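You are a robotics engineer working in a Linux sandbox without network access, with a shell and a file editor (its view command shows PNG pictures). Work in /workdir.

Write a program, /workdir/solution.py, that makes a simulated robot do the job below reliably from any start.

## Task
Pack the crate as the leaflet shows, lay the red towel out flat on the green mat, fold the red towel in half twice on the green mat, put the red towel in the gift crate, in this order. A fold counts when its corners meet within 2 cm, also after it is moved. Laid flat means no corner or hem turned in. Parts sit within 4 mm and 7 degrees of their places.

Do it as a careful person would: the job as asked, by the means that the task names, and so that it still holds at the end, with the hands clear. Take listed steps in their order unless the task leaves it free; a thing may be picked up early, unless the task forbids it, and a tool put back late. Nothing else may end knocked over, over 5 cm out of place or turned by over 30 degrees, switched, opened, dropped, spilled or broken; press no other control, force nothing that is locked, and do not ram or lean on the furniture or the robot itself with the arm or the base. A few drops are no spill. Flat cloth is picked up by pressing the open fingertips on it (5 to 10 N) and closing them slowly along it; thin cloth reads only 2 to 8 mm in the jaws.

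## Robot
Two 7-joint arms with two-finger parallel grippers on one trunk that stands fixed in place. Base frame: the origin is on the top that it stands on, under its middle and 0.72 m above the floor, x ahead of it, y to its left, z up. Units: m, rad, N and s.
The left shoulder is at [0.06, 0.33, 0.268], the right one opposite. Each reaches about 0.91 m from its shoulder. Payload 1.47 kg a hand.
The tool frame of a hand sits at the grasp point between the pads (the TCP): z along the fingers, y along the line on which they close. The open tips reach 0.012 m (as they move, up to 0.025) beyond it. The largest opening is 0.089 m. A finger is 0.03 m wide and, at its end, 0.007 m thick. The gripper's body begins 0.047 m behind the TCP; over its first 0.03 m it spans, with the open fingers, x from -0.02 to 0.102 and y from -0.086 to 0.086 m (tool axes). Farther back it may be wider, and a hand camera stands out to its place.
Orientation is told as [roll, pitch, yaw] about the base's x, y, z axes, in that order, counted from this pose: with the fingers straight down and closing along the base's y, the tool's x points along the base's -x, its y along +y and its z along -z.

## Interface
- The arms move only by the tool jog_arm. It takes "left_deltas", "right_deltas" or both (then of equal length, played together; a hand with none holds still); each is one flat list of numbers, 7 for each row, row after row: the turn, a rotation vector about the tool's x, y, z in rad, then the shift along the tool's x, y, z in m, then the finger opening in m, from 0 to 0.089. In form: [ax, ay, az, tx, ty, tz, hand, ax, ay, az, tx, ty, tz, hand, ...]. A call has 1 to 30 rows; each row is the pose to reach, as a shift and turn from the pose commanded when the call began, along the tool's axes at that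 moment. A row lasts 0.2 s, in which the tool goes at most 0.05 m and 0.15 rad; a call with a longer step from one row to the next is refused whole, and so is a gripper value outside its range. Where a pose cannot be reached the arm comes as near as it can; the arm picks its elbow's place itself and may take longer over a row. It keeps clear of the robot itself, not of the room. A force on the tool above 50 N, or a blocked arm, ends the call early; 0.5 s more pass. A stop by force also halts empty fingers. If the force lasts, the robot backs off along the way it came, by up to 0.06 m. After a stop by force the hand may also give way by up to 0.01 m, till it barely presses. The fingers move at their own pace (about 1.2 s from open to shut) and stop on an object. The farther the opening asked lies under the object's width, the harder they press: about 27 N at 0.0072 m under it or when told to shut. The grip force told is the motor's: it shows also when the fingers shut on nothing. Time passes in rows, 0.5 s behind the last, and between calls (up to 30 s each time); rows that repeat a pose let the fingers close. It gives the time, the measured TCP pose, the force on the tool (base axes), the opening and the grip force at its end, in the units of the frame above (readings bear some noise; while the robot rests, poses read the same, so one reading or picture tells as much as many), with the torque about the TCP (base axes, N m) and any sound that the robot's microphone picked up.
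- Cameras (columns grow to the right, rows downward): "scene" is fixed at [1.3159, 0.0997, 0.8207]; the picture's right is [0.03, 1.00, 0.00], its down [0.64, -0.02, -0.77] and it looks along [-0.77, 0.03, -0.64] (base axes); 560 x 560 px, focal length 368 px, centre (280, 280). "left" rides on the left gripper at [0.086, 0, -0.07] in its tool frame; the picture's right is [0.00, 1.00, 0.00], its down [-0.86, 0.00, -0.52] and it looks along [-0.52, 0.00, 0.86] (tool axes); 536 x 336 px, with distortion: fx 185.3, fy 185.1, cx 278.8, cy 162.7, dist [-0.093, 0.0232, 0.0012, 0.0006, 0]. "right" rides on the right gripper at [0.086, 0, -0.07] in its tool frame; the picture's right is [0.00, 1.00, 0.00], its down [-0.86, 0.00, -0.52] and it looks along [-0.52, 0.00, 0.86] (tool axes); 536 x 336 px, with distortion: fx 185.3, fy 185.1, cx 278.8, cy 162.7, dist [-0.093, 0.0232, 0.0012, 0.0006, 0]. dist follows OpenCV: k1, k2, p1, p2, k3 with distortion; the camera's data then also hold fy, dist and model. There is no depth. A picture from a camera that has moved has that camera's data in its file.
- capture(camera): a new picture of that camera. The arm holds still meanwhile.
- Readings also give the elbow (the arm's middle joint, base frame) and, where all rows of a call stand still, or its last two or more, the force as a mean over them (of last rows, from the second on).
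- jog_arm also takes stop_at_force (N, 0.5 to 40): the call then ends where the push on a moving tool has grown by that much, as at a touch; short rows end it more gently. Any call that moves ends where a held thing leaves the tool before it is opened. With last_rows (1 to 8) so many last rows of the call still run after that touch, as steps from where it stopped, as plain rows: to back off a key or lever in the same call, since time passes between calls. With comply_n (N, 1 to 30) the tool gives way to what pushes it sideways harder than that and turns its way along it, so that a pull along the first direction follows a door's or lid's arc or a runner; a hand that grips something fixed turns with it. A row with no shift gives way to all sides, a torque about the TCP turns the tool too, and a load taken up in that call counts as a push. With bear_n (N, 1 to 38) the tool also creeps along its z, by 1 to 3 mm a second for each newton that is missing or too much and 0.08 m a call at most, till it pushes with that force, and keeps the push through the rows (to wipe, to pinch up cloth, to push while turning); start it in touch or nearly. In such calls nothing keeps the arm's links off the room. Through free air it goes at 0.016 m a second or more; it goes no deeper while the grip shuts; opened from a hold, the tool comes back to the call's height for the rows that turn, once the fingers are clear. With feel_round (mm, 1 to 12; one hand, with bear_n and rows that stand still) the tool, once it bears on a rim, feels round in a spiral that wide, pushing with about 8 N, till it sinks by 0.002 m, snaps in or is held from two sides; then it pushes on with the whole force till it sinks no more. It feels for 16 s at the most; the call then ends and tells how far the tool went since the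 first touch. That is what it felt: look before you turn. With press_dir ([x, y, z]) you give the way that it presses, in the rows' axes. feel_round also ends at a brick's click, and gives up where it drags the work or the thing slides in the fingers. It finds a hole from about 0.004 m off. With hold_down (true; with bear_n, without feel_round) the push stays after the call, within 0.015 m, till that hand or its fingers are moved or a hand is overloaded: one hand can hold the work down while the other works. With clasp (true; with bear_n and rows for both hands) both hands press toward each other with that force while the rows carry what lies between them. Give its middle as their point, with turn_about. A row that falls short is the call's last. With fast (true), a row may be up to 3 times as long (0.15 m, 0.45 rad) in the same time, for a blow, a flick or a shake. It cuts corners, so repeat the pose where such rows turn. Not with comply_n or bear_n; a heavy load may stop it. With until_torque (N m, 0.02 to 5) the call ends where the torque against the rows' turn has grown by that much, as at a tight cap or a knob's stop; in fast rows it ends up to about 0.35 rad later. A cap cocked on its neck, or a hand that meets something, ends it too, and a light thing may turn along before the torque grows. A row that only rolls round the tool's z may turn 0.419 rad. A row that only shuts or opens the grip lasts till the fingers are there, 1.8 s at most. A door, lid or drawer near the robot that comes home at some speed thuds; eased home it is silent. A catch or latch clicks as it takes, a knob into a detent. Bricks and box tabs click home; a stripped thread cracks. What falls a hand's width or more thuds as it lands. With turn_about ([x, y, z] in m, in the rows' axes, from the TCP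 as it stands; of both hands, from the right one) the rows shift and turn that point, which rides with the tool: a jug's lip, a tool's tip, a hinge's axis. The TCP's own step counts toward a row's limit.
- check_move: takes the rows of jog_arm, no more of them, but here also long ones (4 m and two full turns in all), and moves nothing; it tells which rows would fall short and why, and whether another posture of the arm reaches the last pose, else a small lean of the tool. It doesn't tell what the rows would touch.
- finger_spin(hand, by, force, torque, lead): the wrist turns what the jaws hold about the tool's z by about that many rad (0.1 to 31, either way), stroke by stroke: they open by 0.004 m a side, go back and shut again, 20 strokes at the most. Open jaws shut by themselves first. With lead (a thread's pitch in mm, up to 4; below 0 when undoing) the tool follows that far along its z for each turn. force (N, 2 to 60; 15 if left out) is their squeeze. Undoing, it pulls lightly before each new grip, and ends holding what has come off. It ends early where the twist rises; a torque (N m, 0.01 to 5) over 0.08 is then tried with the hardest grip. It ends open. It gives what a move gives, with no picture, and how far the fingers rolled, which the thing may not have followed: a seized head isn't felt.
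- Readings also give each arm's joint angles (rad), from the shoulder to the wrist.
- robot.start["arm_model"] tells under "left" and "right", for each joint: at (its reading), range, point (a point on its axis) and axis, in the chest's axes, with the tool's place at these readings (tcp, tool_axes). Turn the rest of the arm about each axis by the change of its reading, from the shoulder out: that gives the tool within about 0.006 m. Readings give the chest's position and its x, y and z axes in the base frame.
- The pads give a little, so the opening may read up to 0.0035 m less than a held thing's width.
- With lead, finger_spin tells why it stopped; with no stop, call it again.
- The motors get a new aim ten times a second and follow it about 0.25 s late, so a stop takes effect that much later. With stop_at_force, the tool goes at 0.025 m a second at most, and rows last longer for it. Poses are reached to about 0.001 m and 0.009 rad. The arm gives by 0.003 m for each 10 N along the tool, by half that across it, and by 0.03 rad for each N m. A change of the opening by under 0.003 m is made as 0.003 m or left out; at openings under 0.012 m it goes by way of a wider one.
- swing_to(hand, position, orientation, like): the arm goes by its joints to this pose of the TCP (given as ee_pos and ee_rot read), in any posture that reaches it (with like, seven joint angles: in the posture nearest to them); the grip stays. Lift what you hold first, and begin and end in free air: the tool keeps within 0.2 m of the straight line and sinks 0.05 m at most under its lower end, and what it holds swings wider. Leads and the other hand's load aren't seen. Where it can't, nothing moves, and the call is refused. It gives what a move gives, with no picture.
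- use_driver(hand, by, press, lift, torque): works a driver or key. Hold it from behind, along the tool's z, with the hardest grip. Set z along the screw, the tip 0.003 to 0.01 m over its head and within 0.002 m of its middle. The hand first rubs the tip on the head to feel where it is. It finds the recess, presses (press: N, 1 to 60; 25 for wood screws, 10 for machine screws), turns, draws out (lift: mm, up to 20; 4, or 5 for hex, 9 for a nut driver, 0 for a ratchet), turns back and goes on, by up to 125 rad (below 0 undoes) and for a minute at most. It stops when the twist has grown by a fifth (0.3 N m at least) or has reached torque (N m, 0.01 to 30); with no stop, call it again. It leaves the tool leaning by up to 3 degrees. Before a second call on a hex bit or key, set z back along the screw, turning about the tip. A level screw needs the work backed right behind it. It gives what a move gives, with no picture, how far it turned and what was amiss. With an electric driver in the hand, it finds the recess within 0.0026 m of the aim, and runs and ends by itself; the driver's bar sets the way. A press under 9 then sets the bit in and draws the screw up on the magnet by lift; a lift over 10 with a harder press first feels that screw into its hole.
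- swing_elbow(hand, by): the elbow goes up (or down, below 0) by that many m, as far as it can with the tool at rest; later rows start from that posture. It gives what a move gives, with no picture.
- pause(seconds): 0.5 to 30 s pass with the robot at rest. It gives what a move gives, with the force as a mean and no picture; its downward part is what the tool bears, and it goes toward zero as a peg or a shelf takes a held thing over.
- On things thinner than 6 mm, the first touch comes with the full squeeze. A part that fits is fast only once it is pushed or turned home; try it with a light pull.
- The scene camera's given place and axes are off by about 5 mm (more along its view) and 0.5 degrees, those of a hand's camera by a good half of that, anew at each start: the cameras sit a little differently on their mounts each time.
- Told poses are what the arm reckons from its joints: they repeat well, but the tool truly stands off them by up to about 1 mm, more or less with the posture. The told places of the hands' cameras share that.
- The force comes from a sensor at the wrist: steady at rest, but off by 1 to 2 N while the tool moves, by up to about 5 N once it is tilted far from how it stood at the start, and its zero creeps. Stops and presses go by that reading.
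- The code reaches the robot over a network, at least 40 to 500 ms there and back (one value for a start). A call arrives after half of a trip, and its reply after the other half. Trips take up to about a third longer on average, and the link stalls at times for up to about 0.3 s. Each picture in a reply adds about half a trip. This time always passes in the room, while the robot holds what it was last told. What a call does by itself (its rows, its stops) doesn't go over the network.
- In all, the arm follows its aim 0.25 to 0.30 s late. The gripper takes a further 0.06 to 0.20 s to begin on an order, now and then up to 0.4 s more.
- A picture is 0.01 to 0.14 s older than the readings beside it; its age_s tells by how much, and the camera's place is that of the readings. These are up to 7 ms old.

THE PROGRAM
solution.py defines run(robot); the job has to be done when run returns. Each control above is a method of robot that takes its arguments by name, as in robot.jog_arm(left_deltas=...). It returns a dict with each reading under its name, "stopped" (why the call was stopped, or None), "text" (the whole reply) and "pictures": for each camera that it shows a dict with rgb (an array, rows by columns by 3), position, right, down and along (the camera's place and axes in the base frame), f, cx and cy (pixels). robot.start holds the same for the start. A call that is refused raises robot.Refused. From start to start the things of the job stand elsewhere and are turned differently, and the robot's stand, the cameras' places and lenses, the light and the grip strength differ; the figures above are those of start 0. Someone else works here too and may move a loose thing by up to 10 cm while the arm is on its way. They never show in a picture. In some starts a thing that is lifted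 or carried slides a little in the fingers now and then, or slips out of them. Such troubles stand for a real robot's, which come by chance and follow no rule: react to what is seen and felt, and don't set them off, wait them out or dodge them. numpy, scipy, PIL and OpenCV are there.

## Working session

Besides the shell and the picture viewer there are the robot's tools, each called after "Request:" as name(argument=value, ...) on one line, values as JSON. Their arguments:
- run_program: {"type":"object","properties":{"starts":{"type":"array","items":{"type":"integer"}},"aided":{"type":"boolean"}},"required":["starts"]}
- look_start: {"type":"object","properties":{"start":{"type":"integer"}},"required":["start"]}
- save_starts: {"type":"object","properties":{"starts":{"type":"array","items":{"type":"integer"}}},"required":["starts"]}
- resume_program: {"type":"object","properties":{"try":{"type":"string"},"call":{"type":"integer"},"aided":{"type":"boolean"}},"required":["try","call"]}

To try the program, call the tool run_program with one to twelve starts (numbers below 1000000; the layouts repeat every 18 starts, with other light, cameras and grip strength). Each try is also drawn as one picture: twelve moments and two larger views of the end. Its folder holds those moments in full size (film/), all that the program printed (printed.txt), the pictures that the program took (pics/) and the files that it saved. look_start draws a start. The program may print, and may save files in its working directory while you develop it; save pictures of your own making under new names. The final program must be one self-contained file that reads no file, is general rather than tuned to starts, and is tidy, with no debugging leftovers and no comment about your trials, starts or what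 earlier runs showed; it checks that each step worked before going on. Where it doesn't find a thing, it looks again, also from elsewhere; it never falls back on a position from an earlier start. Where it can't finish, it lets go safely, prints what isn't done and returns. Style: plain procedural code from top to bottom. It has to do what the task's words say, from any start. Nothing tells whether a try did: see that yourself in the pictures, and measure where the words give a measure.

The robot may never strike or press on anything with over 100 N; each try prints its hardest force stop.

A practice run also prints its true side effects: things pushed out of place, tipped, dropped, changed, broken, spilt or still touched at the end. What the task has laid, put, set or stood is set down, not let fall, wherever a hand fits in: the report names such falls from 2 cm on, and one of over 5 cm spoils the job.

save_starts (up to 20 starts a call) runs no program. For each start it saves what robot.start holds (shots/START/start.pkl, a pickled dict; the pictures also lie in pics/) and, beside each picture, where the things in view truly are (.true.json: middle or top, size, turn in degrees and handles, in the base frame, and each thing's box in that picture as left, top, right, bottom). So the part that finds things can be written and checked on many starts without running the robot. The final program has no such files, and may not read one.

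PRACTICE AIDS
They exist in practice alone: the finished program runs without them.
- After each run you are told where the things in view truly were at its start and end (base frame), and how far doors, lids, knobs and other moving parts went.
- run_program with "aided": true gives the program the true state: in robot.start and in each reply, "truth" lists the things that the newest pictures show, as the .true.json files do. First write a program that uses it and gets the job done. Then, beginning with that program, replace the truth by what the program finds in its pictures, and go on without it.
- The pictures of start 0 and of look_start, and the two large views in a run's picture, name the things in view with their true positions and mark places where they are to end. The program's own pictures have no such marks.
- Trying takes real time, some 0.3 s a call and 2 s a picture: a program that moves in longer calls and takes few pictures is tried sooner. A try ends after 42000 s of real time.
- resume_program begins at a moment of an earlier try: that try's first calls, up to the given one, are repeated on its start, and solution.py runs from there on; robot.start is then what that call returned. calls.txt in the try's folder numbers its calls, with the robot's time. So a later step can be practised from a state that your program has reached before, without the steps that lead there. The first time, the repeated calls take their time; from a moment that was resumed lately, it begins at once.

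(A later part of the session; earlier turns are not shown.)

View /workdir/viz/m1.png

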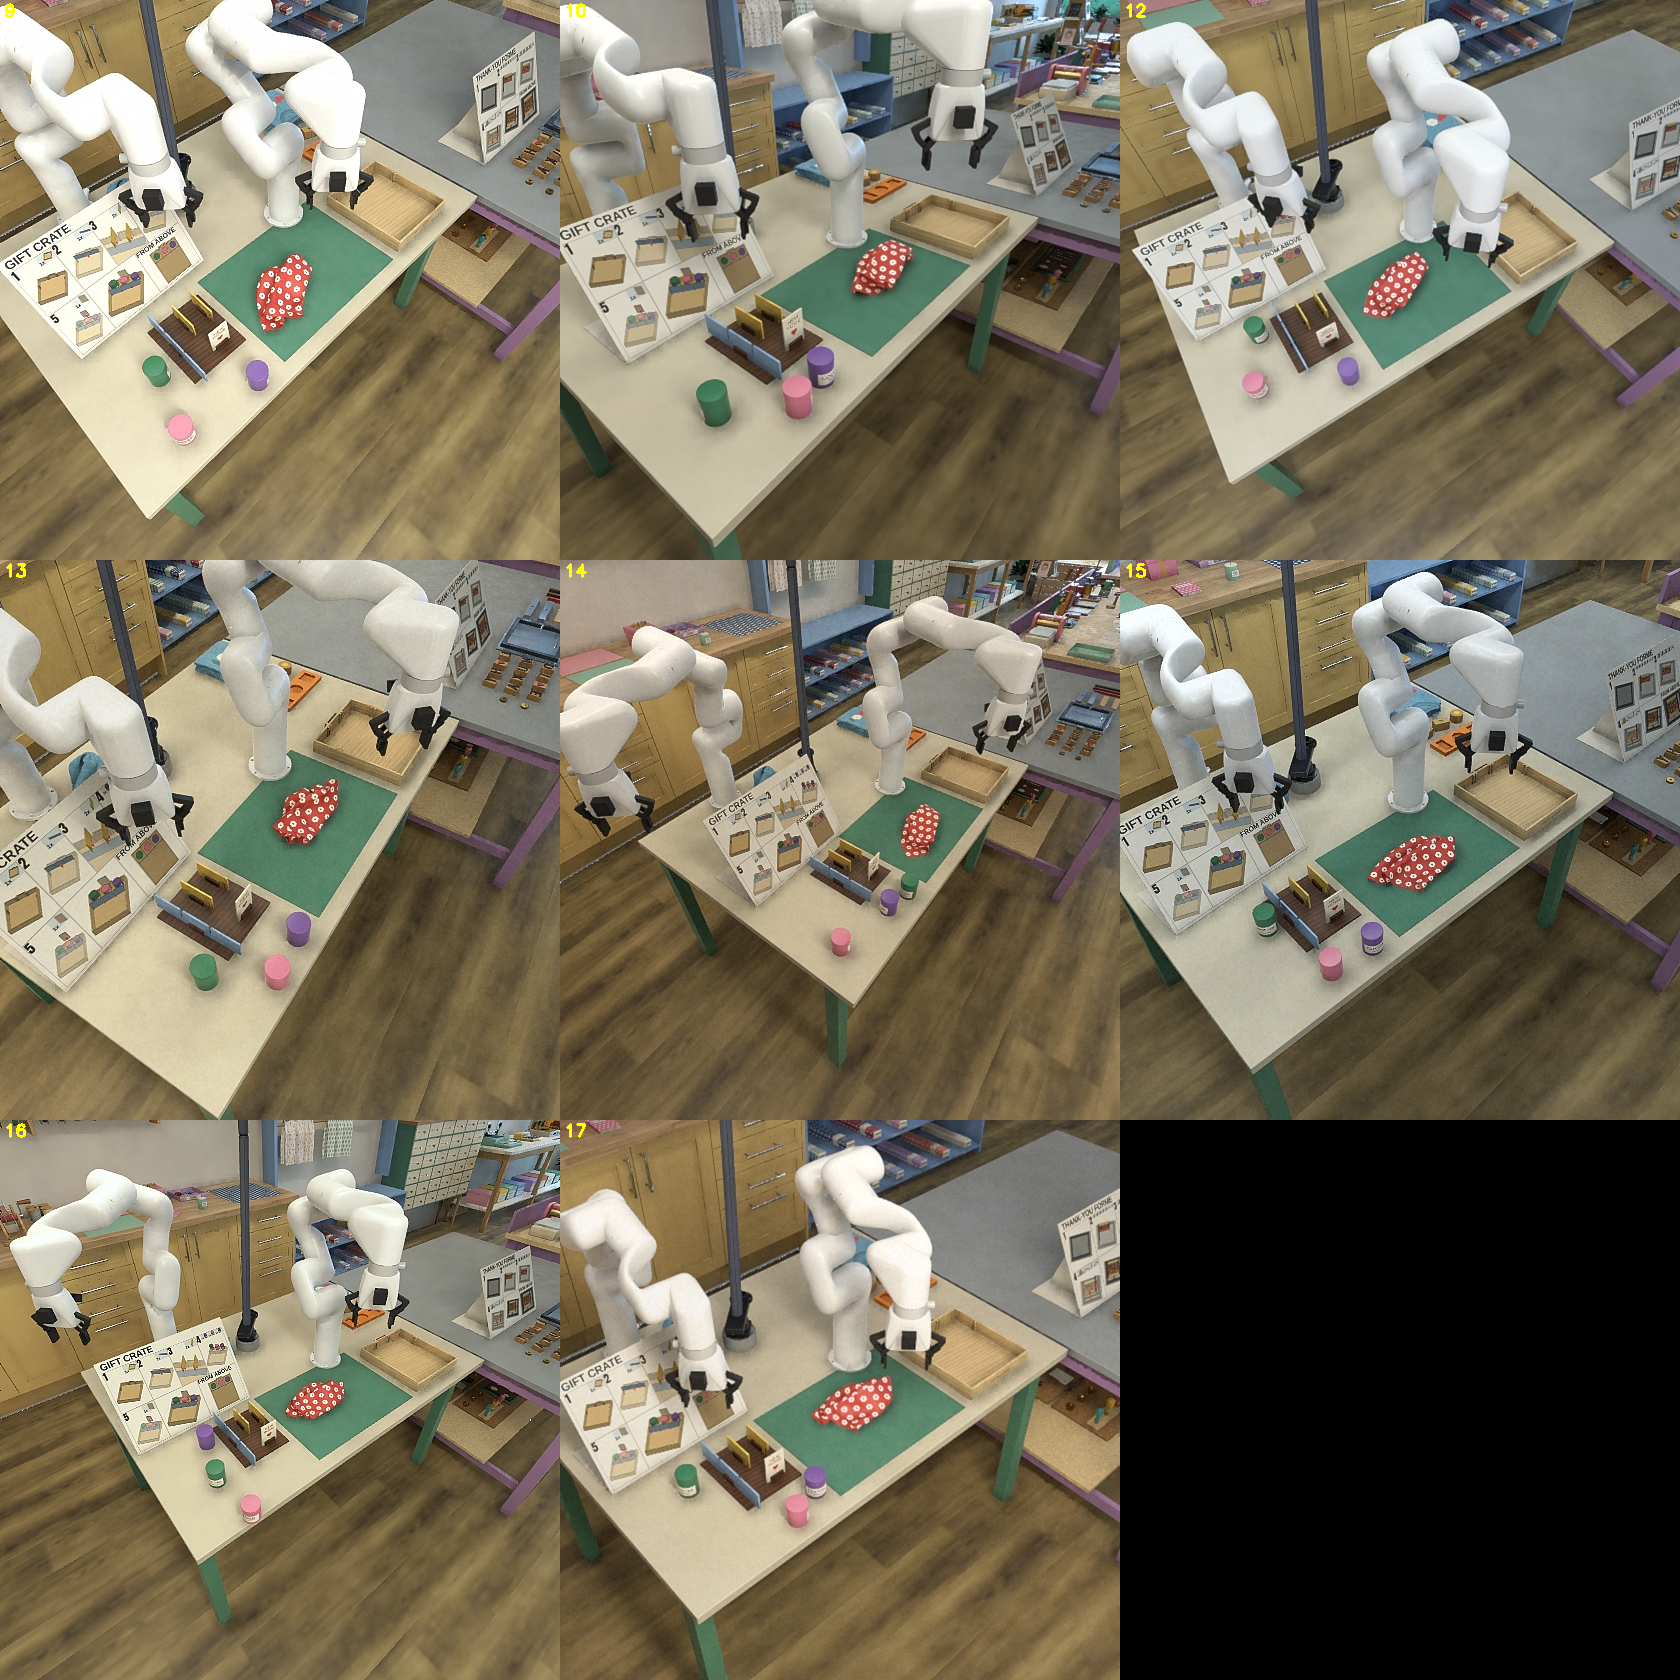

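```bash
cd /workdir && python3 -c "
import json,pickle,numpy as np
S=[s for s in range(18) if s!=11]
D={}
for s in S:
    d={}
    for c in ['scene','left','right']:
        t=json.load(open(f'shots/{s}/pics/000_{c}.true.json'))['things']
        k=0
        for x in t:
            n=x['name']
            if n=='short divider': n+=str(k); k+=1
            d.setdefault(n,x)
    D[s]=d
for n in D[0]:
    print(n)
    for s in S:
        x=D[s].get(n)
        if x: print('  ',s,{k:v for k,v in x.items() if k not in('name','box','corners')})
print(set(n for s in S for n in D[s]))
for s in S:
    st=pickle.load(open(f'shots/{s}/start.pkl','rb'))
    print(s,st['left_ee_pos'],st['left_ee_rot'],st['right_ee_pos'],st['right_ee_rot'],st['arm_model']['left']['point'][0],st['arm_model']['right']['point'][0],st['chest position'])
    print('    ',st['left_joint angles'],st['right_joint angles'])
    p=st['pictures']
    print('    ',p['scene']['position'],p['scene']['f'],p['scene']['rgb'].shape,p['scene'].get('dist'),'|',p['left']['f'],p['left']['rgb'].shape,p['left'].get('dist'),p['left'].get('model'),np.round(p['left']['position']-st['left_ee_pos'],3),p['left']['along'])
"
```

```text
long divider
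   0 {'centre': [0.544, 0.057, 0.031], 'size': [0.234, 0.004, 0.05], 'yaw': -135.0, 'tilt': 0, 'foot_top_z': [0.006, 0.056]}
   1 {'centre': [0.544, 0.057, 0.031], 'size': [0.234, 0.004, 0.05], 'yaw': -135.0, 'tilt': 0, 'foot_top_z': [0.006, 0.056]}
   2 {'centre': [0.544, 0.056, 0.031], 'size': [0.234, 0.004, 0.05], 'yaw': -135.0, 'tilt': 0, 'foot_top_z': [0.006, 0.056]}
   3 {'centre': [0.544, 0.057, 0.031], 'size': [0.234, 0.004, 0.05], 'yaw': -135.0, 'tilt': 0, 'foot_top_z': [0.006, 0.056]}
   4 {'centre': [0.544, 0.056, 0.031], 'size': [0.234, 0.004, 0.05], 'yaw': -135.0, 'tilt': 0, 'foot_top_z': [0.006, 0.056]}
   5 {'centre': [0.544, 0.056, 0.031], 'size': [0.234, 0.004, 0.05], 'yaw': -135.0, 'tilt': 0, 'foot_top_z': [0.006, 0.056]}
   6 {'centre': [0.544, 0.056, 0.031], 'size': [0.234, 0.004, 0.05], 'yaw': -135.0, 'tilt': 0, 'foot_top_z': [0.006, 0.056]}
   7 {'centre': [0.65, -0.345, 0.031], 'size': [0.234, 0.004, 0.05], 'yaw': 180.0, 'tilt': 0, 'foot_top_z': [0.006, 0.056]}
   8 {'centre': [0.544, 0.056, 0.031], 'size': [0.234, 0.004, 0.05], 'yaw': -135.0, 'tilt': 0, 'foot_top_z': [0.006, 0.056]}
   9 {'centre': [0.544, 0.056, 0.031], 'size': [0.234, 0.004, 0.05], 'yaw': -135.0, 'tilt': 0, 'foot_top_z': [0.006, 0.056]}
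   10 {'centre': [0.544, 0.057, 0.031], 'size': [0.234, 0.004, 0.05], 'yaw': -135.0, 'tilt': 0, 'foot_top_z': [0.006, 0.056]}
   12 {'centre': [0.544, 0.056, 0.031], 'size': [0.234, 0.004, 0.05], 'yaw': -135.0, 'tilt': 0, 'foot_top_z': [0.006, 0.056]}
   13 {'centre': [0.544, 0.056, 0.031], 'size': [0.234, 0.004, 0.05], 'yaw': -135.0, 'tilt': 0, 'foot_top_z': [0.006, 0.056]}
   14 {'centre': [0.544, 0.056, 0.031], 'size': [0.234, 0.004, 0.05], 'yaw': -135.0, 'tilt': 0, 'foot_top_z': [0.006, 0.056]}
   15 {'centre': [0.544, 0.057, 0.031], 'size': [0.234, 0.004, 0.05], 'yaw': -135.0, 'tilt': 0, 'foot_top_z': [0.006, 0.056]}
   16 {'centre': [0.544, 0.056, 0.031], 'size': [0.234, 0.004, 0.05], 'yaw': -135.0, 'tilt': 0, 'foot_top_z': [0.006, 0.056]}
   17 {'centre': [0.544, 0.056, 0.031], 'size': [0.234, 0.004, 0.05], 'yaw': -135.0, 'tilt': 0, 'foot_top_z': [0.006, 0.056]}
short divider0
   0 {'centre': [0.47, 0.067, 0.031], 'size': [0.088, 0.004, 0.05], 'yaw': -135.0, 'tilt': 0, 'foot_top_z': [0.006, 0.056]}
   1 {'centre': [0.47, 0.067, 0.031], 'size': [0.088, 0.004, 0.05], 'yaw': -135.0, 'tilt': 0, 'foot_top_z': [0.006, 0.056]}
   2 {'centre': [0.47, 0.067, 0.031], 'size': [0.088, 0.004, 0.05], 'yaw': -135.0, 'tilt': 0, 'foot_top_z': [0.006, 0.056]}
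   3 {'centre': [0.47, 0.067, 0.031], 'size': [0.088, 0.004, 0.05], 'yaw': -135.0, 'tilt': 0, 'foot_top_z': [0.006, 0.056]}
   4 {'centre': [0.47, 0.067, 0.031], 'size': [0.088, 0.004, 0.05], 'yaw': -135.0, 'tilt': 0, 'foot_top_z': [0.006, 0.056]}
   5 {'centre': [0.47, 0.067, 0.031], 'size': [0.088, 0.004, 0.05], 'yaw': -135.0, 'tilt': 0, 'foot_top_z': [0.006, 0.056]}
   6 {'centre': [0.47, 0.067, 0.031], 'size': [0.088, 0.004, 0.05], 'yaw': -135.0, 'tilt': 0, 'foot_top_z': [0.006, 0.056]}
   7 {'centre': [0.58, -0.285, 0.031], 'size': [0.088, 0.004, 0.05], 'yaw': -180.0, 'tilt': 0, 'foot_top_z': [0.006, 0.056]}
   8 {'centre': [0.47, 0.067, 0.031], 'size': [0.088, 0.004, 0.05], 'yaw': -135.0, 'tilt': 0, 'foot_top_z': [0.006, 0.056]}
   9 {'centre': [0.47, 0.067, 0.031], 'size': [0.088, 0.004, 0.05], 'yaw': -135.0, 'tilt': 0, 'foot_top_z': [0.006, 0.056]}
   10 {'centre': [0.47, 0.067, 0.031], 'size': [0.088, 0.004, 0.05], 'yaw': -135.0, 'tilt': 0, 'foot_top_z': [0.006, 0.056]}
   12 {'centre': [0.47, 0.067, 0.031], 'size': [0.088, 0.004, 0.05], 'yaw': -135.0, 'tilt': 0, 'foot_top_z': [0.006, 0.056]}
   13 {'centre': [0.47, 0.067, 0.031], 'size': [0.088, 0.004, 0.05], 'yaw': -135.0, 'tilt': 0, 'foot_top_z': [0.006, 0.056]}
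   14 {'centre': [0.47, 0.067, 0.031], 'size': [0.088, 0.004, 0.05], 'yaw': -135.0, 'tilt': 0, 'foot_top_z': [0.006, 0.056]}
   15 {'centre': [0.47, 0.067, 0.031], 'size': [0.088, 0.004, 0.05], 'yaw': -135.0, 'tilt': 0, 'foot_top_z': [0.006, 0.056]}
   16 {'centre': [0.47, 0.067, 0.031], 'size': [0.088, 0.004, 0.05], 'yaw': -135.0, 'tilt': 0, 'foot_top_z': [0.006, 0.056]}
   17 {'centre': [0.47, 0.067, 0.031], 'size': [0.088, 0.004, 0.05], 'yaw': -135.0, 'tilt': 0, 'foot_top_z': [0.006, 0.056]}
short divider1
   0 {'centre': [0.428, 0.11, 0.031], 'size': [0.088, 0.004, 0.05], 'yaw': -135.0, 'tilt': 0, 'foot_top_z': [0.006, 0.056]}
   1 {'centre': [0.428, 0.11, 0.031], 'size': [0.088, 0.004, 0.05], 'yaw': -135.0, 'tilt': 0, 'foot_top_z': [0.006, 0.056]}
   2 {'centre': [0.428, 0.11, 0.031], 'size': [0.088, 0.004, 0.05], 'yaw': -135.0, 'tilt': 0, 'foot_top_z': [0.006, 0.056]}
   3 {'centre': [0.428, 0.11, 0.031], 'size': [0.088, 0.004, 0.05], 'yaw': -135.0, 'tilt': 0, 'foot_top_z': [0.006, 0.056]}
   4 {'centre': [0.428, 0.11, 0.031], 'size': [0.088, 0.004, 0.05], 'yaw': -135.0, 'tilt': 0, 'foot_top_z': [0.006, 0.056]}
   5 {'centre': [0.428, 0.11, 0.031], 'size': [0.088, 0.004, 0.05], 'yaw': -135.0, 'tilt': 0, 'foot_top_z': [0.006, 0.056]}
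   6 {'centre': [0.428, 0.11, 0.031], 'size': [0.088, 0.004, 0.05], 'yaw': -135.0, 'tilt': 0, 'foot_top_z': [0.006, 0.056]}
   7 {'centre': [0.58, -0.225, 0.031], 'size': [0.088, 0.004, 0.05], 'yaw': -180.0, 'tilt': 0, 'foot_top_z': [0.006, 0.056]}
   8 {'centre': [0.428, 0.11, 0.031], 'size': [0.088, 0.004, 0.05], 'yaw': -135.0, 'tilt': 0, 'foot_top_z': [0.006, 0.056]}
   9 {'centre': [0.428, 0.11, 0.031], 'size': [0.088, 0.004, 0.05], 'yaw': -135.0, 'tilt': 0, 'foot_top_z': [0.006, 0.056]}
   10 {'centre': [0.428, 0.11, 0.031], 'size': [0.088, 0.004, 0.05], 'yaw': -135.0, 'tilt': 0, 'foot_top_z': [0.006, 0.056]}
   12 {'centre': [0.428, 0.11, 0.031], 'size': [0.088, 0.004, 0.05], 'yaw': -135.0, 'tilt': 0, 'foot_top_z': [0.006, 0.056]}
   13 {'centre': [0.428, 0.11, 0.031], 'size': [0.088, 0.004, 0.05], 'yaw': -135.0, 'tilt': 0, 'foot_top_z': [0.006, 0.056]}
   14 {'centre': [0.428, 0.11, 0.031], 'size': [0.088, 0.004, 0.05], 'yaw': -135.0, 'tilt': 0, 'foot_top_z': [0.006, 0.056]}
   15 {'centre': [0.428, 0.11, 0.031], 'size': [0.088, 0.004, 0.05], 'yaw': -135.0, 'tilt': 0, 'foot_top_z': [0.006, 0.056]}
   16 {'centre': [0.428, 0.11, 0.031], 'size': [0.088, 0.004, 0.05], 'yaw': -135.0, 'tilt': 0, 'foot_top_z': [0.006, 0.056]}
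   17 {'centre': [0.428, 0.11, 0.031], 'size': [0.088, 0.004, 0.05], 'yaw': -135.0, 'tilt': 0, 'foot_top_z': [0.006, 0.056]}
greeting board
   0 {'centre': [0.527, 0.166, 0.049], 'size': [0.056, 0.004, 0.085], 'yaw': 135.0, 'tilt': 0, 'foot_top_z': [0.006, 0.091]}
   1 {'centre': [0.527, 0.166, 0.049], 'size': [0.056, 0.004, 0.085], 'yaw': 135.0, 'tilt': 0, 'foot_top_z': [0.006, 0.091]}
   2 {'centre': [0.527, 0.166, 0.049], 'size': [0.056, 0.004, 0.085], 'yaw': 135.0, 'tilt': 0, 'foot_top_z': [0.006, 0.091]}
   3 {'centre': [0.527, 0.166, 0.049], 'size': [0.056, 0.004, 0.085], 'yaw': 135.0, 'tilt': 0, 'foot_top_z': [0.006, 0.091]}
   4 {'centre': [0.527, 0.166, 0.049], 'size': [0.056, 0.004, 0.085], 'yaw': 135.0, 'tilt': 0, 'foot_top_z': [0.006, 0.091]}
   5 {'centre': [0.527, 0.166, 0.049], 'size': [0.056, 0.004, 0.085], 'yaw': 135.0, 'tilt': 0, 'foot_top_z': [0.006, 0.091]}
   6 {'centre': [0.527, 0.166, 0.049], 'size': [0.056, 0.004, 0.085], 'yaw': 135.0, 'tilt': 0, 'foot_top_z': [0.006, 0.091]}
   7 {'centre': [0.69, -0.255, 0.049], 'size': [0.056, 0.004, 0.085], 'yaw': 90.0, 'tilt': 0, 'foot_top_z': [0.006, 0.091]}
   8 {'centre': [0.527, 0.166, 0.049], 'size': [0.056, 0.004, 0.085], 'yaw': 135.0, 'tilt': 0, 'foot_top_z': [0.006, 0.091]}
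   9 {'centre': [0.527, 0.166, 0.049], 'size': [0.056, 0.004, 0.085], 'yaw': 135.0, 'tilt': 0, 'foot_top_z': [0.006, 0.091]}
   10 {'centre': [0.527, 0.166, 0.049], 'size': [0.056, 0.004, 0.085], 'yaw': 135.0, 'tilt': 0, 'foot_top_z': [0.006, 0.091]}
   12 {'centre': [0.527, 0.166, 0.049], 'size': [0.056, 0.004, 0.085], 'yaw': 135.0, 'tilt': 0, 'foot_top_z': [0.006, 0.091]}
   13 {'centre': [0.527, 0.166, 0.049], 'size': [0.056, 0.004, 0.085], 'yaw': 135.0, 'tilt': 0, 'foot_top_z': [0.006, 0.091]}
   14 {'centre': [0.527, 0.166, 0.049], 'size': [0.056, 0.004, 0.085], 'yaw': 135.0, 'tilt': 0, 'foot_top_z': [0.006, 0.091]}
   15 {'centre': [0.527, 0.166, 0.049], 'size': [0.056, 0.004, 0.085], 'yaw': 135.0, 'tilt': 0, 'foot_top_z': [0.006, 0.091]}
   16 {'centre': [0.527, 0.166, 0.049], 'size': [0.056, 0.004, 0.085], 'yaw': 135.0, 'tilt': 0, 'foot_top_z': [0.006, 0.091]}
   17 {'centre': [0.527, 0.166, 0.049], 'size': [0.056, 0.004, 0.085], 'yaw': 135.0, 'tilt': 0, 'foot_top_z': [0.006, 0.091]}
tea tin
   0 {'centre': [0.68, 0.007, 0.035], 'size': [0.053, 0.053, 0.07], 'yaw': -120.0, 'tilt': 0, 'foot_top_z': [0.0, 0.07]}
   1 {'centre': [0.587, 0.246, 0.035], 'size': [0.053, 0.053, 0.07], 'yaw': -74.0, 'tilt': 0, 'foot_top_z': [0.0, 0.07]}
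   2 {'centre': [0.655, 0.223, 0.035], 'size': [0.053, 0.053, 0.07], 'yaw': 138.0, 'tilt': 0, 'foot_top_z': [0.0, 0.07]}
   3 {'centre': [0.704, 0.18, 0.035], 'size': [0.053, 0.053, 0.07], 'yaw': 71.0, 'tilt': 0, 'foot_top_z': [0.0, 0.07]}
   4 {'centre': [0.633, 0.214, 0.035], 'size': [0.053, 0.053, 0.07], 'yaw': 68.0, 'tilt': 0, 'foot_top_z': [0.0, 0.07]}
   5 {'centre': [0.586, -0.022, 0.035], 'size': [0.053, 0.053, 0.07], 'yaw': -142.0, 'tilt': 0, 'foot_top_z': [0.0, 0.07]}
   6 {'centre': [0.659, 0.205, 0.035], 'size': [0.053, 0.053, 0.07], 'yaw': 63.0, 'tilt': 0, 'foot_top_z': [0.0, 0.07]}
   7 {'centre': [0.806, -0.333, 0.035], 'size': [0.053, 0.053, 0.07], 'yaw': 111.0, 'tilt': 0, 'foot_top_z': [0.0, 0.07]}
   8 {'centre': [0.624, 0.257, 0.035], 'size': [0.053, 0.053, 0.07], 'yaw': -10.0, 'tilt': 0, 'foot_top_z': [0.0, 0.07]}
   9 {'centre': [0.614, 0.022, 0.035], 'size': [0.053, 0.053, 0.07], 'yaw': -127.0, 'tilt': 0, 'foot_top_z': [0.0, 0.07]}
   10 {'centre': [0.698, 0.023, 0.035], 'size': [0.053, 0.053, 0.07], 'yaw': -17.0, 'tilt': 0, 'foot_top_z': [0.0, 0.07]}
   12 {'centre': [0.547, -0.038, 0.035], 'size': [0.053, 0.053, 0.07], 'yaw': 168.0, 'tilt': 0, 'foot_top_z': [0.0, 0.07]}
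   13 {'centre': [0.661, 0.059, 0.035], 'size': [0.053, 0.053, 0.07], 'yaw': -73.0, 'tilt': 0, 'foot_top_z': [0.0, 0.07]}
   14 {'centre': [0.607, 0.26, 0.035], 'size': [0.053, 0.053, 0.07], 'yaw': 34.0, 'tilt': 0, 'foot_top_z': [0.0, 0.07]}
   15 {'centre': [0.567, 0.003, 0.035], 'size': [0.053, 0.053, 0.07], 'yaw': 98.0, 'tilt': 0, 'foot_top_z': [0.0, 0.07]}
   16 {'centre': [0.686, 0.038, 0.035], 'size': [0.053, 0.053, 0.07], 'yaw': 82.0, 'tilt': 0, 'foot_top_z': [0.0, 0.07]}
   17 {'centre': [0.575, -0.041, 0.035], 'size': [0.053, 0.053, 0.07], 'yaw': 79.0, 'tilt': 0, 'foot_top_z': [0.0, 0.07]}
candle tin
   0 {'centre': [0.754, 0.131, 0.031], 'size': [0.053, 0.053, 0.062], 'yaw': 161.0, 'tilt': 0, 'foot_top_z': [0.0, 0.062]}
   1 {'centre': [0.721, 0.116, 0.031], 'size': [0.053, 0.053, 0.062], 'yaw': 111.0, 'tilt': 0, 'foot_top_z': [0.0, 0.062]}
   2 {'centre': [0.712, 0.157, 0.031], 'size': [0.053, 0.053, 0.062], 'yaw': -137.0, 'tilt': 0, 'foot_top_z': [0.0, 0.062]}
   3 {'centre': [0.596, 0.281, 0.031], 'size': [0.053, 0.053, 0.062], 'yaw': -21.0, 'tilt': 0, 'foot_top_z': [0.0, 0.062]}
   4 {'centre': [0.66, 0.045, 0.031], 'size': [0.053, 0.053, 0.062], 'yaw': -8.0, 'tilt': 0, 'foot_top_z': [0.0, 0.062]}
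   5 {'centre': [0.58, 0.261, 0.031], 'size': [0.053, 0.053, 0.062], 'yaw': -117.0, 'tilt': 0, 'foot_top_z': [0.0, 0.062]}
   6 {'centre': [0.732, 0.087, 0.031], 'size': [0.053, 0.053, 0.062], 'yaw': -92.0, 'tilt': 0, 'foot_top_z': [0.0, 0.062]}
   7 {'centre': [0.635, -0.418, 0.031], 'size': [0.053, 0.053, 0.062], 'yaw': 14.0, 'tilt': 0, 'foot_top_z': [0.0, 0.062]}
   8 {'centre': [0.757, 0.058, 0.031], 'size': [0.053, 0.053, 0.062], 'yaw': -79.0, 'tilt': 0, 'foot_top_z': [0.0, 0.062]}
   9 {'centre': [0.75, 0.1, 0.031], 'size': [0.053, 0.053, 0.062], 'yaw': 111.0, 'tilt': 0, 'foot_top_z': [0.0, 0.062]}
   10 {'centre': [0.696, 0.172, 0.031], 'size': [0.053, 0.053, 0.062], 'yaw': -133.0, 'tilt': 0, 'foot_top_z': [0.0, 0.062]}
   12 {'centre': [0.695, 0.024, 0.031], 'size': [0.053, 0.053, 0.062], 'yaw': 128.0, 'tilt': 0, 'foot_top_z': [0.0, 0.062]}
   13 {'centre': [0.694, 0.203, 0.031], 'size': [0.053, 0.053, 0.062], 'yaw': -126.0, 'tilt': 0, 'foot_top_z': [0.0, 0.062]}
   14 {'centre': [0.764, 0.031, 0.031], 'size': [0.053, 0.053, 0.062], 'yaw': -167.0, 'tilt': 0, 'foot_top_z': [0.0, 0.062]}
   15 {'centre': [0.682, 0.178, 0.031], 'size': [0.053, 0.053, 0.062], 'yaw': -45.0, 'tilt': 0, 'foot_top_z': [0.0, 0.062]}
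   16 {'centre': [0.783, 0.156, 0.031], 'size': [0.053, 0.053, 0.062], 'yaw': 81.0, 'tilt': 0, 'foot_top_z': [0.0, 0.062]}
   17 {'centre': [0.65, 0.231, 0.031], 'size': [0.053, 0.053, 0.062], 'yaw': -139.0, 'tilt': 0, 'foot_top_z': [0.0, 0.062]}
cocoa tin
   0 {'centre': [0.668, 0.228, 0.033], 'size': [0.053, 0.053, 0.066], 'yaw': 122.0, 'tilt': 0, 'foot_top_z': [0.0, 0.066]}
   1 {'centre': [0.589, -0.099, 0.033], 'size': [0.053, 0.053, 0.066], 'yaw': 148.0, 'tilt': 0, 'foot_top_z': [0.0, 0.066]}
   2 {'centre': [0.63, -0.013, 0.033], 'size': [0.053, 0.053, 0.066], 'yaw': -48.0, 'tilt': 0, 'foot_top_z': [0.0, 0.066]}
   3 {'centre': [0.632, 0.0, 0.033], 'size': [0.053, 0.053, 0.066], 'yaw': 160.0, 'tilt': 0, 'foot_top_z': [0.0, 0.066]}
   4 {'centre': [0.594, 0.297, 0.033], 'size': [0.053, 0.053, 0.066], 'yaw': 142.0, 'tilt': 0, 'foot_top_z': [0.0, 0.066]}
   5 {'centre': [0.718, 0.091, 0.033], 'size': [0.053, 0.053, 0.066], 'yaw': 60.0, 'tilt': 0, 'foot_top_z': [0.0, 0.066]}
   6 {'centre': [0.581, 0.294, 0.033], 'size': [0.053, 0.053, 0.066], 'yaw': 139.0, 'tilt': 0, 'foot_top_z': [0.0, 0.066]}
   7 {'centre': [0.758, -0.226, 0.033], 'size': [0.053, 0.053, 0.066], 'yaw': 87.0, 'tilt': 0, 'foot_top_z': [0.0, 0.066]}
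   8 {'centre': [0.55, -0.033, 0.033], 'size': [0.053, 0.053, 0.066], 'yaw': 14.0, 'tilt': 0, 'foot_top_z': [0.0, 0.066]}
   9 {'centre': [0.626, 0.264, 0.033], 'size': [0.053, 0.053, 0.066], 'yaw': -144.0, 'tilt': 0, 'foot_top_z': [0.0, 0.066]}
   10 {'centre': [0.628, 0.218, 0.033], 'size': [0.053, 0.053, 0.066], 'yaw': 141.0, 'tilt': 0, 'foot_top_z': [0.0, 0.066]}
   12 {'centre': [0.612, 0.247, 0.033], 'size': [0.053, 0.053, 0.066], 'yaw': -96.0, 'tilt': 0, 'foot_top_z': [0.0, 0.066]}
   13 {'centre': [0.61, 0.27, 0.033], 'size': [0.053, 0.053, 0.066], 'yaw': -108.0, 'tilt': 0, 'foot_top_z': [0.0, 0.066]}
   14 {'centre': [0.657, 0.188, 0.033], 'size': [0.053, 0.053, 0.066], 'yaw': 3.0, 'tilt': 0, 'foot_top_z': [0.0, 0.066]}
   15 {'centre': [0.608, 0.266, 0.033], 'size': [0.053, 0.053, 0.066], 'yaw': 116.0, 'tilt': 0, 'foot_top_z': [0.0, 0.066]}
   16 {'centre': [0.554, -0.029, 0.033], 'size': [0.053, 0.053, 0.066], 'yaw': -95.0, 'tilt': 0, 'foot_top_z': [0.0, 0.066]}
   17 {'centre': [0.563, 0.267, 0.033], 'size': [0.053, 0.053, 0.066], 'yaw': 103.0, 'tilt': 0, 'foot_top_z': [0.0, 0.066]}
red towel
   0 {'centre': [0.336, 0.376, 0.029], 'top_z': 0.073, 'own_corners': [[0.353, 0.35, 0.004], [0.265, 0.429, 0.004], [0.355, 0.317, 0.061], [0.426, 0.28, 0.004]], 'lies_open': 0.21}
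   1 {'centre': [0.315, 0.428, 0.024], 'top_z': 0.061, 'own_corners': [[0.346, 0.415, 0.004], [0.229, 0.489, 0.004], [0.356, 0.358, 0.047], [0.421, 0.341, 0.004]], 'lies_open': 0.22}
   2 {'centre': [0.321, 0.337, 0.024], 'top_z': 0.069, 'own_corners': [[0.337, 0.36, 0.01], [0.214, 0.341, 0.004], [0.396, 0.326, 0.04], [0.473, 0.302, 0.004]], 'lies_open': 0.24}
   3 {'centre': [0.345, 0.393, 0.025], 'top_z': 0.061, 'own_corners': [[0.368, 0.409, 0.005], [0.255, 0.412, 0.004], [0.386, 0.334, 0.051], [0.486, 0.324, 0.004]], 'lies_open': 0.22}
   4 {'centre': [0.341, 0.31, 0.024], 'top_z': 0.06, 'own_corners': [[0.371, 0.285, 0.006], [0.25, 0.334, 0.004], [0.396, 0.256, 0.041], [0.481, 0.24, 0.004]], 'lies_open': 0.23}
   5 {'centre': [0.299, 0.305, 0.024], 'top_z': 0.061, 'own_corners': [[0.327, 0.315, 0.004], [0.226, 0.309, 0.004], [0.358, 0.266, 0.037], [0.448, 0.267, 0.004]], 'lies_open': 0.23}
   6 {'centre': [0.275, 0.424, 0.024], 'top_z': 0.062, 'own_corners': [[0.296, 0.447, 0.008], [0.186, 0.438, 0.004], [0.331, 0.379, 0.041], [0.411, 0.383, 0.004]], 'lies_open': 0.23}
   7 {'centre': [0.648, 0.08, 0.027], 'top_z': 0.065, 'own_corners': [[0.683, 0.072, 0.004], [0.615, 0.154, 0.004], [0.63, 0.007, 0.049], [0.678, -0.069, 0.004]], 'lies_open': 0.21}
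   8 {'centre': [0.258, 0.347, 0.027], 'top_z': 0.064, 'own_corners': [[0.285, 0.37, 0.005], [0.183, 0.369, 0.004], [0.299, 0.282, 0.043], [0.373, 0.28, 0.004]], 'lies_open': 0.21}
   9 {'centre': [0.357, 0.331, 0.022], 'top_z': 0.06, 'own_corners': [[0.366, 0.36, 0.01], [0.264, 0.35, 0.004], [0.426, 0.299, 0.045], [0.482, 0.302, 0.004]], 'lies_open': 0.24}
   10 {'centre': [0.251, 0.411, 0.026], 'top_z': 0.06, 'own_corners': [[0.287, 0.428, 0.011], [0.181, 0.509, 0.004], [0.306, 0.351, 0.048], [0.359, 0.316, 0.004]], 'lies_open': 0.22}
   12 {'centre': [0.29, 0.318, 0.024], 'top_z': 0.061, 'own_corners': [[0.321, 0.336, 0.004], [0.21, 0.337, 0.004], [0.337, 0.259, 0.027], [0.419, 0.232, 0.004]], 'lies_open': 0.23}
   13 {'centre': [0.269, 0.386, 0.025], 'top_z': 0.071, 'own_corners': [[0.279, 0.375, 0.004], [0.181, 0.463, 0.009], [0.311, 0.311, 0.047], [0.346, 0.314, 0.004]], 'lies_open': 0.2}
   14 {'centre': [0.329, 0.382, 0.025], 'top_z': 0.061, 'own_corners': [[0.359, 0.404, 0.008], [0.248, 0.409, 0.004], [0.371, 0.319, 0.042], [0.462, 0.299, 0.004]], 'lies_open': 0.23}
   15 {'centre': [0.324, 0.374, 0.022], 'top_z': 0.063, 'own_corners': [[0.344, 0.394, 0.006], [0.254, 0.425, 0.004], [0.362, 0.321, 0.033], [0.409, 0.277, 0.004]], 'lies_open': 0.27}
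   16 {'centre': [0.318, 0.314, 0.026], 'top_z': 0.074, 'own_corners': [[0.338, 0.298, 0.004], [0.245, 0.392, 0.004], [0.336, 0.247, 0.035], [0.406, 0.223, 0.004]], 'lies_open': 0.22}
   17 {'centre': [0.26, 0.365, 0.026], 'top_z': 0.073, 'own_corners': [[0.28, 0.357, 0.004], [0.183, 0.413, 0.004], [0.295, 0.301, 0.034], [0.329, 0.28, 0.004]], 'lies_open': 0.23}
green mat
   0 {'top': [0.29, 0.368, 0.003], 'size': [0.456, 0.346], 'yaw': 135.0}
   1 {'top': [0.29, 0.368, 0.003], 'size': [0.456, 0.346], 'yaw': 135.0}
   2 {'top': [0.29, 0.368, 0.003], 'size': [0.456, 0.346], 'yaw': 135.0}
   3 {'top': [0.29, 0.368, 0.003], 'size': [0.456, 0.346], 'yaw': 135.0}
   4 {'top': [0.29, 0.368, 0.003], 'size': [0.456, 0.346], 'yaw': 135.0}
   5 {'top': [0.29, 0.368, 0.003], 'size': [0.456, 0.346], 'yaw': 135.0}
   6 {'top': [0.29, 0.368, 0.003], 'size': [0.456, 0.346], 'yaw': 135.0}
   7 {'top': [0.665, 0.055, 0.003], 'size': [0.456, 0.346], 'yaw': 90.0}
   8 {'top': [0.29, 0.368, 0.003], 'size': [0.456, 0.346], 'yaw': 135.0}
   9 {'top': [0.29, 0.368, 0.003], 'size': [0.456, 0.346], 'yaw': 135.0}
   10 {'top': [0.29, 0.368, 0.003], 'size': [0.456, 0.346], 'yaw': 135.0}
   12 {'top': [0.29, 0.368, 0.003], 'size': [0.456, 0.346], 'yaw': 135.0}
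   13 {'top': [0.29, 0.368, 0.003], 'size': [0.456, 0.346], 'yaw': 135.0}
   14 {'top': [0.29, 0.368, 0.003], 'size': [0.456, 0.346], 'yaw': 135.0}
   15 {'top': [0.29, 0.368, 0.003], 'size': [0.456, 0.346], 'yaw': 135.0}
   16 {'top': [0.29, 0.368, 0.003], 'size': [0.456, 0.346], 'yaw': 135.0}
   17 {'top': [0.29, 0.368, 0.003], 'size': [0.456, 0.346], 'yaw': 135.0}
gift crate
   0 {'top': [0.064, 0.686, 0.005], 'size': [0.232, 0.185], 'yaw': 135.0}
   1 {'top': [0.064, 0.686, 0.005], 'size': [0.232, 0.185], 'yaw': 135.0}
   2 {'top': [0.064, 0.686, 0.005], 'size': [0.232, 0.185], 'yaw': 135.0}
   3 {'top': [0.064, 0.686, 0.005], 'size': [0.232, 0.185], 'yaw': 135.0}
   4 {'top': [0.064, 0.686, 0.005], 'size': [0.232, 0.185], 'yaw': 135.0}
   6 {'top': [0.064, 0.686, 0.005], 'size': [0.232, 0.185], 'yaw': 135.0}
   7 {'top': [0.73, 0.44, 0.005], 'size': [0.232, 0.185], 'yaw': 90.0}
   8 {'top': [0.064, 0.686, 0.005], 'size': [0.232, 0.185], 'yaw': 135.0}
   9 {'top': [0.064, 0.686, 0.005], 'size': [0.232, 0.185], 'yaw': 135.0}
   10 {'top': [0.064, 0.686, 0.005], 'size': [0.232, 0.185], 'yaw': 135.0}
   12 {'top': [0.064, 0.686, 0.005], 'size': [0.232, 0.185], 'yaw': 135.0}
   14 {'top': [0.064, 0.686, 0.005], 'size': [0.232, 0.185], 'yaw': 135.0}
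   15 {'top': [0.064, 0.686, 0.005], 'size': [0.232, 0.185], 'yaw': 135.0}
   16 {'top': [0.064, 0.686, 0.005], 'size': [0.232, 0.185], 'yaw': 135.0}
   17 {'top': [0.064, 0.686, 0.005], 'size': [0.232, 0.185], 'yaw': 135.0}
gift crate leaflet
   0 {'centre': [0.383, -0.143, 0.133], 'size': [0.42, 0.193, 0.265], 'yaw': 133.0, 'tilt': 0, 'foot_top_z': [0.0, 0.265]}
   1 {'centre': [0.364, -0.171, 0.133], 'size': [0.42, 0.193, 0.265], 'yaw': 135.0, 'tilt': 0, 'foot_top_z': [0.0, 0.265]}
   2 {'centre': [0.38, -0.133, 0.133], 'size': [0.42, 0.193, 0.265], 'yaw': 132.0, 'tilt': 0, 'foot_top_z': [0.0, 0.265]}
   3 {'centre': [0.363, -0.118, 0.133], 'size': [0.42, 0.193, 0.265], 'yaw': 138.0, 'tilt': 0, 'foot_top_z': [0.0, 0.265]}
   4 {'centre': [0.378, -0.112, 0.133], 'size': [0.42, 0.193, 0.265], 'yaw': 135.0, 'tilt': 0, 'foot_top_z': [0.0, 0.265]}
   5 {'centre': [0.391, -0.132, 0.133], 'size': [0.42, 0.193, 0.265], 'yaw': 136.0, 'tilt': 0, 'foot_top_z': [0.0, 0.265]}
   6 {'centre': [0.354, -0.123, 0.133], 'size': [0.42, 0.193, 0.265], 'yaw': 142.0, 'tilt': 0, 'foot_top_z': [0.0, 0.265]}
   7 {'centre': [0.432, -0.325, 0.136], 'size': [0.42, 0.193, 0.265], 'yaw': 89.0, 'tilt': 2, 'foot_top_z': [0.0, 0.272]}
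   8 {'centre': [0.374, -0.138, 0.133], 'size': [0.42, 0.193, 0.265], 'yaw': 139.0, 'tilt': 0, 'foot_top_z': [0.0, 0.265]}
   9 {'centre': [0.344, -0.117, 0.133], 'size': [0.42, 0.193, 0.265], 'yaw': 139.0, 'tilt': 0, 'foot_top_z': [0.0, 0.265]}
   10 {'centre': [0.331, -0.102, 0.133], 'size': [0.42, 0.193, 0.265], 'yaw': 136.0, 'tilt': 0, 'foot_top_z': [0.0, 0.265]}
   12 {'centre': [0.379, -0.135, 0.133], 'size': [0.42, 0.193, 0.265], 'yaw': 139.0, 'tilt': 0, 'foot_top_z': [0.0, 0.265]}
   13 {'centre': [0.409, -0.148, 0.133], 'size': [0.42, 0.193, 0.265], 'yaw': 136.0, 'tilt': 0, 'foot_top_z': [0.0, 0.265]}
   15 {'centre': [0.378, -0.153, 0.133], 'size': [0.42, 0.193, 0.265], 'yaw': 140.0, 'tilt': 0, 'foot_top_z': [0.0, 0.265]}
   16 {'centre': [0.41, -0.147, 0.133], 'size': [0.42, 0.193, 0.265], 'yaw': 136.0, 'tilt': 0, 'foot_top_z': [0.0, 0.265]}
   17 {'centre': [0.383, -0.15, 0.133], 'size': [0.42, 0.193, 0.265], 'yaw': 137.0, 'tilt': 0, 'foot_top_z': [0.0, 0.265]}
{'greeting board', 'gift crate', 'gift crate leaflet', 'long divider', 'short divider1', 'square stamp', 'oblong stamp', 'candle tin', 'red towel', 'green mat', 'cocoa tin', 'short divider0', 'tea tin'}
0 [0.4165, 0.4871, 0.3047] [0.0, 0.0, 0.0] [0.4485, -0.4284, 0.3002] [0.0, 0.0, 0.004] [0.06, 0.33, 0.0] [0.06, -0.33, 0.0] [0.0, -0.0, 0.2678]
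     [-1.045, -0.36, 0.534, 2.126, 0.185, 1.335, 2.559] [-0.871, -0.314, 0.541, 2.105, 0.166, 1.312, 2.744]
     [1.3159 0.0997 0.8207] 368.0 (560, 560, 3) None | 185.3 (336, 536, 3) [-0.093   0.0232  0.0012  0.0006  0.    ] radial [-0.086  0.     0.07 ] [ 0.5163 -0.0012 -0.8565]
1 [0.3615, 0.5292, 0.323] [0.0, 0.0, 0.0] [0.4629, 0.0149, 0.264] [0.0, 0.0, -0.001] [0.06, 0.33, 0.0] [0.06, -0.33, 0.0] [-0.0001, 0.0, 0.2681]
     [-1.065, -0.438, 0.386, 2.155, 0.162, 1.396, 2.402] [0.546, 0.185, 0.178, 1.712, -0.035, 1.246, -2.407]
     [1.0942 0.1564 0.9684] 439.6 (560, 560, 3) None | 185.3 (336, 536, 3) [-0.093   0.0232  0.0012  0.0006  0.    ] radial [-0.086 -0.     0.07 ] [ 0.5169  0.0013 -0.856 ]
2 [0.3517, 0.4875, 0.3511] [0.0, 0.0, -0.002] [0.3876, 0.0565, 0.3246] [0.0, 0.0, 0.0] [0.06, 0.33, 0.0] [0.06, -0.33, 0.0] [0.0001, -0.0001, 0.2679]
     [-0.977, -0.536, 0.353, 2.149, 0.178, 1.503, 2.457] [0.796, 0.094, 0.079, 1.651, -0.009, 1.396, -2.267]
     [ 1.174  -0.1117  0.6973] 482.7 (560, 560, 3) None | 185.3 (336, 536, 3) [-0.093   0.0232  0.0012  0.0006  0.    ] radial [-0.087  0.     0.07 ] [ 0.5176 -0.0011 -0.8556]
3 [0.4465, 0.4602, 0.2482] [0.0, 0.0, 0.0] [0.4541, 0.0886, 0.2584] [0.0, 0.0, 0.0] [0.06, 0.33, 0.0] [0.06, -0.33, 0.0] [-0.0, -0.0001, 0.268]
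     [-0.915, -0.258, 0.543, 2.213, 0.145, 1.154, 2.695] [0.763, 0.346, 0.065, 1.508, -0.023, 1.288, -2.313]
     [1.6183 0.1025 1.4498] 769.3 (560, 560, 3) None | 185.3 (336, 536, 3) [-0.093   0.0232  0.0012  0.0006  0.    ] radial [-0.086  0.     0.07 ] [ 5.187e-01 -3.000e-04 -8.550e-01]
4 [0.4093, 0.5191, 0.2514] [0.0, 0.0, 0.002] [0.4626, 0.0244, 0.3286] [0.0, 0.0, -0.002] [0.06, 0.33, 0.0] [0.06, -0.33, 0.0] [0.0001, -0.0, 0.268]
     [-1.033, -0.293, 0.485, 2.238, 0.148, 1.169, 2.52] [0.585, 0.204, 0.157, 1.503, -0.033, 1.436, -2.396]
     [1.2247 0.1385 0.7683] 463.9 (560, 560, 3) None | 185.3 (336, 536, 3) [-0.093   0.0232  0.0012  0.0006  0.    ] radial [-0.086 -0.     0.07 ] [ 0.5177 -0.001  -0.8556]
5 [0.4202, 0.4837, 0.2471] [0.0, 0.0, 0.0] [0.4625, 0.0178, 0.3482] [-0.002, -0.002, -0.002] [0.06, 0.33, 0.0] [0.06, -0.33, 0.0] [-0.0002, 0.0001, 0.2679]
     [-0.55, -0.276, 0.134, 2.267, 0.04, 1.148, 2.705] [0.555, 0.199, 0.183, 1.456, -0.038, 1.491, -2.403]
     [1.0735 0.2396 0.9882] 444.4 (560, 560, 3) None | 185.3 (336, 536, 3) [-0.093   0.0232  0.0012  0.0006  0.    ] radial [-0.086  0.     0.07 ] [ 5.159e-01  6.000e-04 -8.567e-01]
6 [0.3335, 0.4692, 0.2758] [0.0, 0.0, 0.002] [0.4583, 0.0625, 0.2744] [0.0, 0.0, 0.0] [0.06, 0.33, 0.0] [0.06, -0.33, 0.0] [-0.0001, -0.0001, 0.2679]
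     [-0.881, -0.63, 0.323, 2.431, 0.195, 1.319, 2.477] [0.7, 0.284, 0.093, 1.55, -0.026, 1.309, -2.347]
     [1.0503 0.5187 0.9575] 411.0 (560, 560, 3) None | 185.3 (336, 536, 3) [-0.093   0.0232  0.0012  0.0006  0.    ] radial [-0.086 -0.     0.07 ] [ 5.189e-01  7.000e-04 -8.549e-01]
7 [0.4079, 0.22, 0.2601] [0.002, 0.0, 0.0] [0.3514, -0.6047, 0.3308] [0.0, 0.0, 0.0] [0.06, 0.33, 0.0] [0.06, -0.33, 0.0] [0.0001, -0.0001, 0.268]
     [1.246, -0.559, -0.78, 2.302, -0.401, 1.283, -2.471] [-0.661, -0.267, -0.082, 2.023, -0.023, 1.386, 2.405]
     [1.2016 0.8519 0.7362] 536.8 (560, 560, 3) None | 185.3 (336, 536, 3) [-0.093   0.0232  0.0012  0.0006  0.    ] radial [-0.086 -0.     0.07 ] [ 0.517   0.0014 -0.856 ]
8 [0.3703, 0.5183, 0.3488] [0.0, 0.0, 0.0] [0.4623, 0.0238, 0.3124] [0.0, 0.0, -0.002] [0.06, 0.33, 0.0] [0.06, -0.33, 0.0] [0.0002, -0.0001, 0.268]
     [-0.925, -0.41, 0.298, 2.075, 0.119, 1.461, 2.478] [0.574, 0.199, 0.168, 1.557, -0.033, 1.388, -2.396]
     [0.3467 1.3256 0.6924] 532.1 (560, 560, 3) None | 185.3 (336, 536, 3) [-0.093   0.0232  0.0012  0.0006  0.    ] radial [-0.086 -0.     0.07 ] [ 5.181e-01  1.000e-04 -8.554e-01]
9 [0.3059, 0.4396, 0.2893] [-0.002, 0.0, -0.002] [0.3837, 0.0772, 0.3164] [0.0, 0.0, 0.0] [0.06, 0.33, 0.0] [0.06, -0.33, 0.0] [0.0001, 0.0, 0.2679]
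     [-0.988, -0.813, 0.398, 2.471, 0.288, 1.449, 2.396] [0.829, 0.143, 0.077, 1.614, -0.012, 1.386, -2.234]
     [1.0296 0.3255 0.9853] 424.9 (560, 560, 3) None | 185.3 (336, 536, 3) [-0.093   0.0232  0.0012  0.0006  0.    ] radial [-0.086  0.     0.07 ] [ 5.164e-01 -8.000e-04 -8.564e-01]
10 [0.3916, 0.5073, 0.3514] [0.0, 0.0, 0.0] [0.4609, 0.0355, 0.2541] [0.0, 0.0, 0.0] [0.06, 0.33, 0.0] [0.06, -0.33, 0.0] [0.0, -0.0001, 0.268]
     [-1.164, -0.412, 0.531, 2.026, 0.206, 1.477, 2.452] [0.405, 0.244, 0.379, 1.679, -0.094, 1.236, -2.339]
     [1.2633 0.2045 0.6703] 448.7 (560, 560, 3) None | 185.3 (336, 536, 3) [-0.093   0.0232  0.0012  0.0006  0.    ] radial [-0.086 -0.     0.07 ] [ 5.172e-01  2.000e-04 -8.559e-01]
12 [0.4003, 0.5004, 0.3174] [0.0, 0.002, -0.003] [0.3847, 0.0709, 0.3217] [0.002, -0.002, 0.002] [0.06, 0.33, 0.0] [0.06, -0.33, 0.0] [0.0002, -0.0, 0.2679]
     [-0.995, -0.375, 0.44, 2.117, 0.159, 1.37, 2.525] [0.827, 0.126, 0.068, 1.621, -0.009, 1.393, -2.246]
     [0.9967 0.4785 1.0503] 416.4 (560, 560, 3) None | 185.3 (336, 536, 3) [-0.093   0.0232  0.0012  0.0006  0.    ] radial [-0.086  0.     0.07 ] [ 0.5156 -0.0016 -0.8568]
13 [0.3734, 0.5519, 0.3024] [0.0, 0.0, 0.0] [0.4623, 0.0144, 0.2641] [-0.002, 0.0, 0.002] [0.06, 0.33, 0.0] [0.06, -0.33, 0.0] [0.0, 0.0, 0.268]
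     [-1.026, -0.346, 0.349, 2.152, 0.12, 1.318, 2.416] [0.529, 0.185, 0.199, 1.714, -0.04, 1.248, -2.407]
     [1.0747 0.1121 0.9741] 476.9 (560, 560, 3) None | 185.3 (336, 536, 3) [-0.093   0.0232  0.0012  0.0006  0.    ] radial [-0.086  0.     0.07 ] [ 5.169e-01  5.000e-04 -8.561e-01]
14 [0.364, 0.5498, 0.3417] [-0.005, 0.002, 0.002] [0.5606, -0.4578, 0.3227] [0.0, -0.004, 0.0] [0.06, 0.33, 0.0] [0.06, -0.33, 0.0] [0.0001, -0.0001, 0.2679]
     [-0.709, -0.347, 0.065, 2.061, 0.026, 1.431, 2.492] [0.806, 0.312, -1.244, 1.607, 0.3, 1.435, 2.677]
     [ 1.2916 -0.0365  0.9334] 378.9 (560, 560, 3) None | 185.3 (336, 536, 3) [-0.093   0.0232  0.0012  0.0006  0.    ] radial [-0.086  0.     0.07 ] [ 0.5164 -0.0041 -0.8564]
15 [0.3409, 0.5259, 0.3511] [0.0, 0.0, 0.0] [0.4631, 0.0056, 0.3131] [0.0, 0.002, -0.004] [0.06, 0.33, 0.0] [0.06, -0.33, 0.0] [0.0, 0.0001, 0.2679]
     [-0.887, -0.469, 0.209, 2.122, 0.094, 1.478, 2.435] [0.532, 0.161, 0.178, 1.604, -0.028, 1.381, -2.424]
     [1.4164 0.3703 1.1533] 573.8 (560, 560, 3) None | 185.3 (336, 536, 3) [-0.093   0.0232  0.0012  0.0006  0.    ] radial [-0.086 -0.     0.07 ] [ 0.5165 -0.0014 -0.8563]
16 [0.3395, 0.4443, 0.3513] [0.0, 0.0, 0.0] [0.4481, -0.4291, 0.2983] [0.0, 0.0, 0.0] [0.06, 0.33, 0.0] [0.06, -0.33, 0.0] [0.0001, -0.0001, 0.2679]
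     [-0.75, -0.618, 0.25, 2.218, 0.143, 1.527, 2.59] [-0.75, -0.297, 0.438, 2.11, 0.129, 1.302, 2.777]
     [1.2754 0.291  0.9041] 366.6 (560, 560, 3) None | 185.3 (336, 536, 3) [-0.093   0.0232  0.0012  0.0006  0.    ] radial [-0.086  0.     0.07 ] [ 5.153e-01  3.000e-04 -8.570e-01]
17 [0.4056, 0.4722, 0.2885] [0.002, 0.003, -0.005] [0.5164, 0.0239, 0.2498] [0.0, 0.0, 0.0] [0.06, 0.33, 0.0] [0.06, -0.33, 0.0] [-0.0002, -0.0, 0.268]
     [-0.873, -0.389, 0.41, 2.217, 0.155, 1.29, 2.604] [0.417, 0.37, 0.3, 1.515, -0.112, 1.274, -2.41]
     [1.7334 0.384  1.4187] 749.9 (560, 560, 3) None | 185.3 (336, 536, 3) [-0.093   0.0232  0.0012  0.0006  0.    ] radial [-0.086  0.001  0.07 ] [ 5.145e-01 -2.000e-04 -8.575e-01]
```

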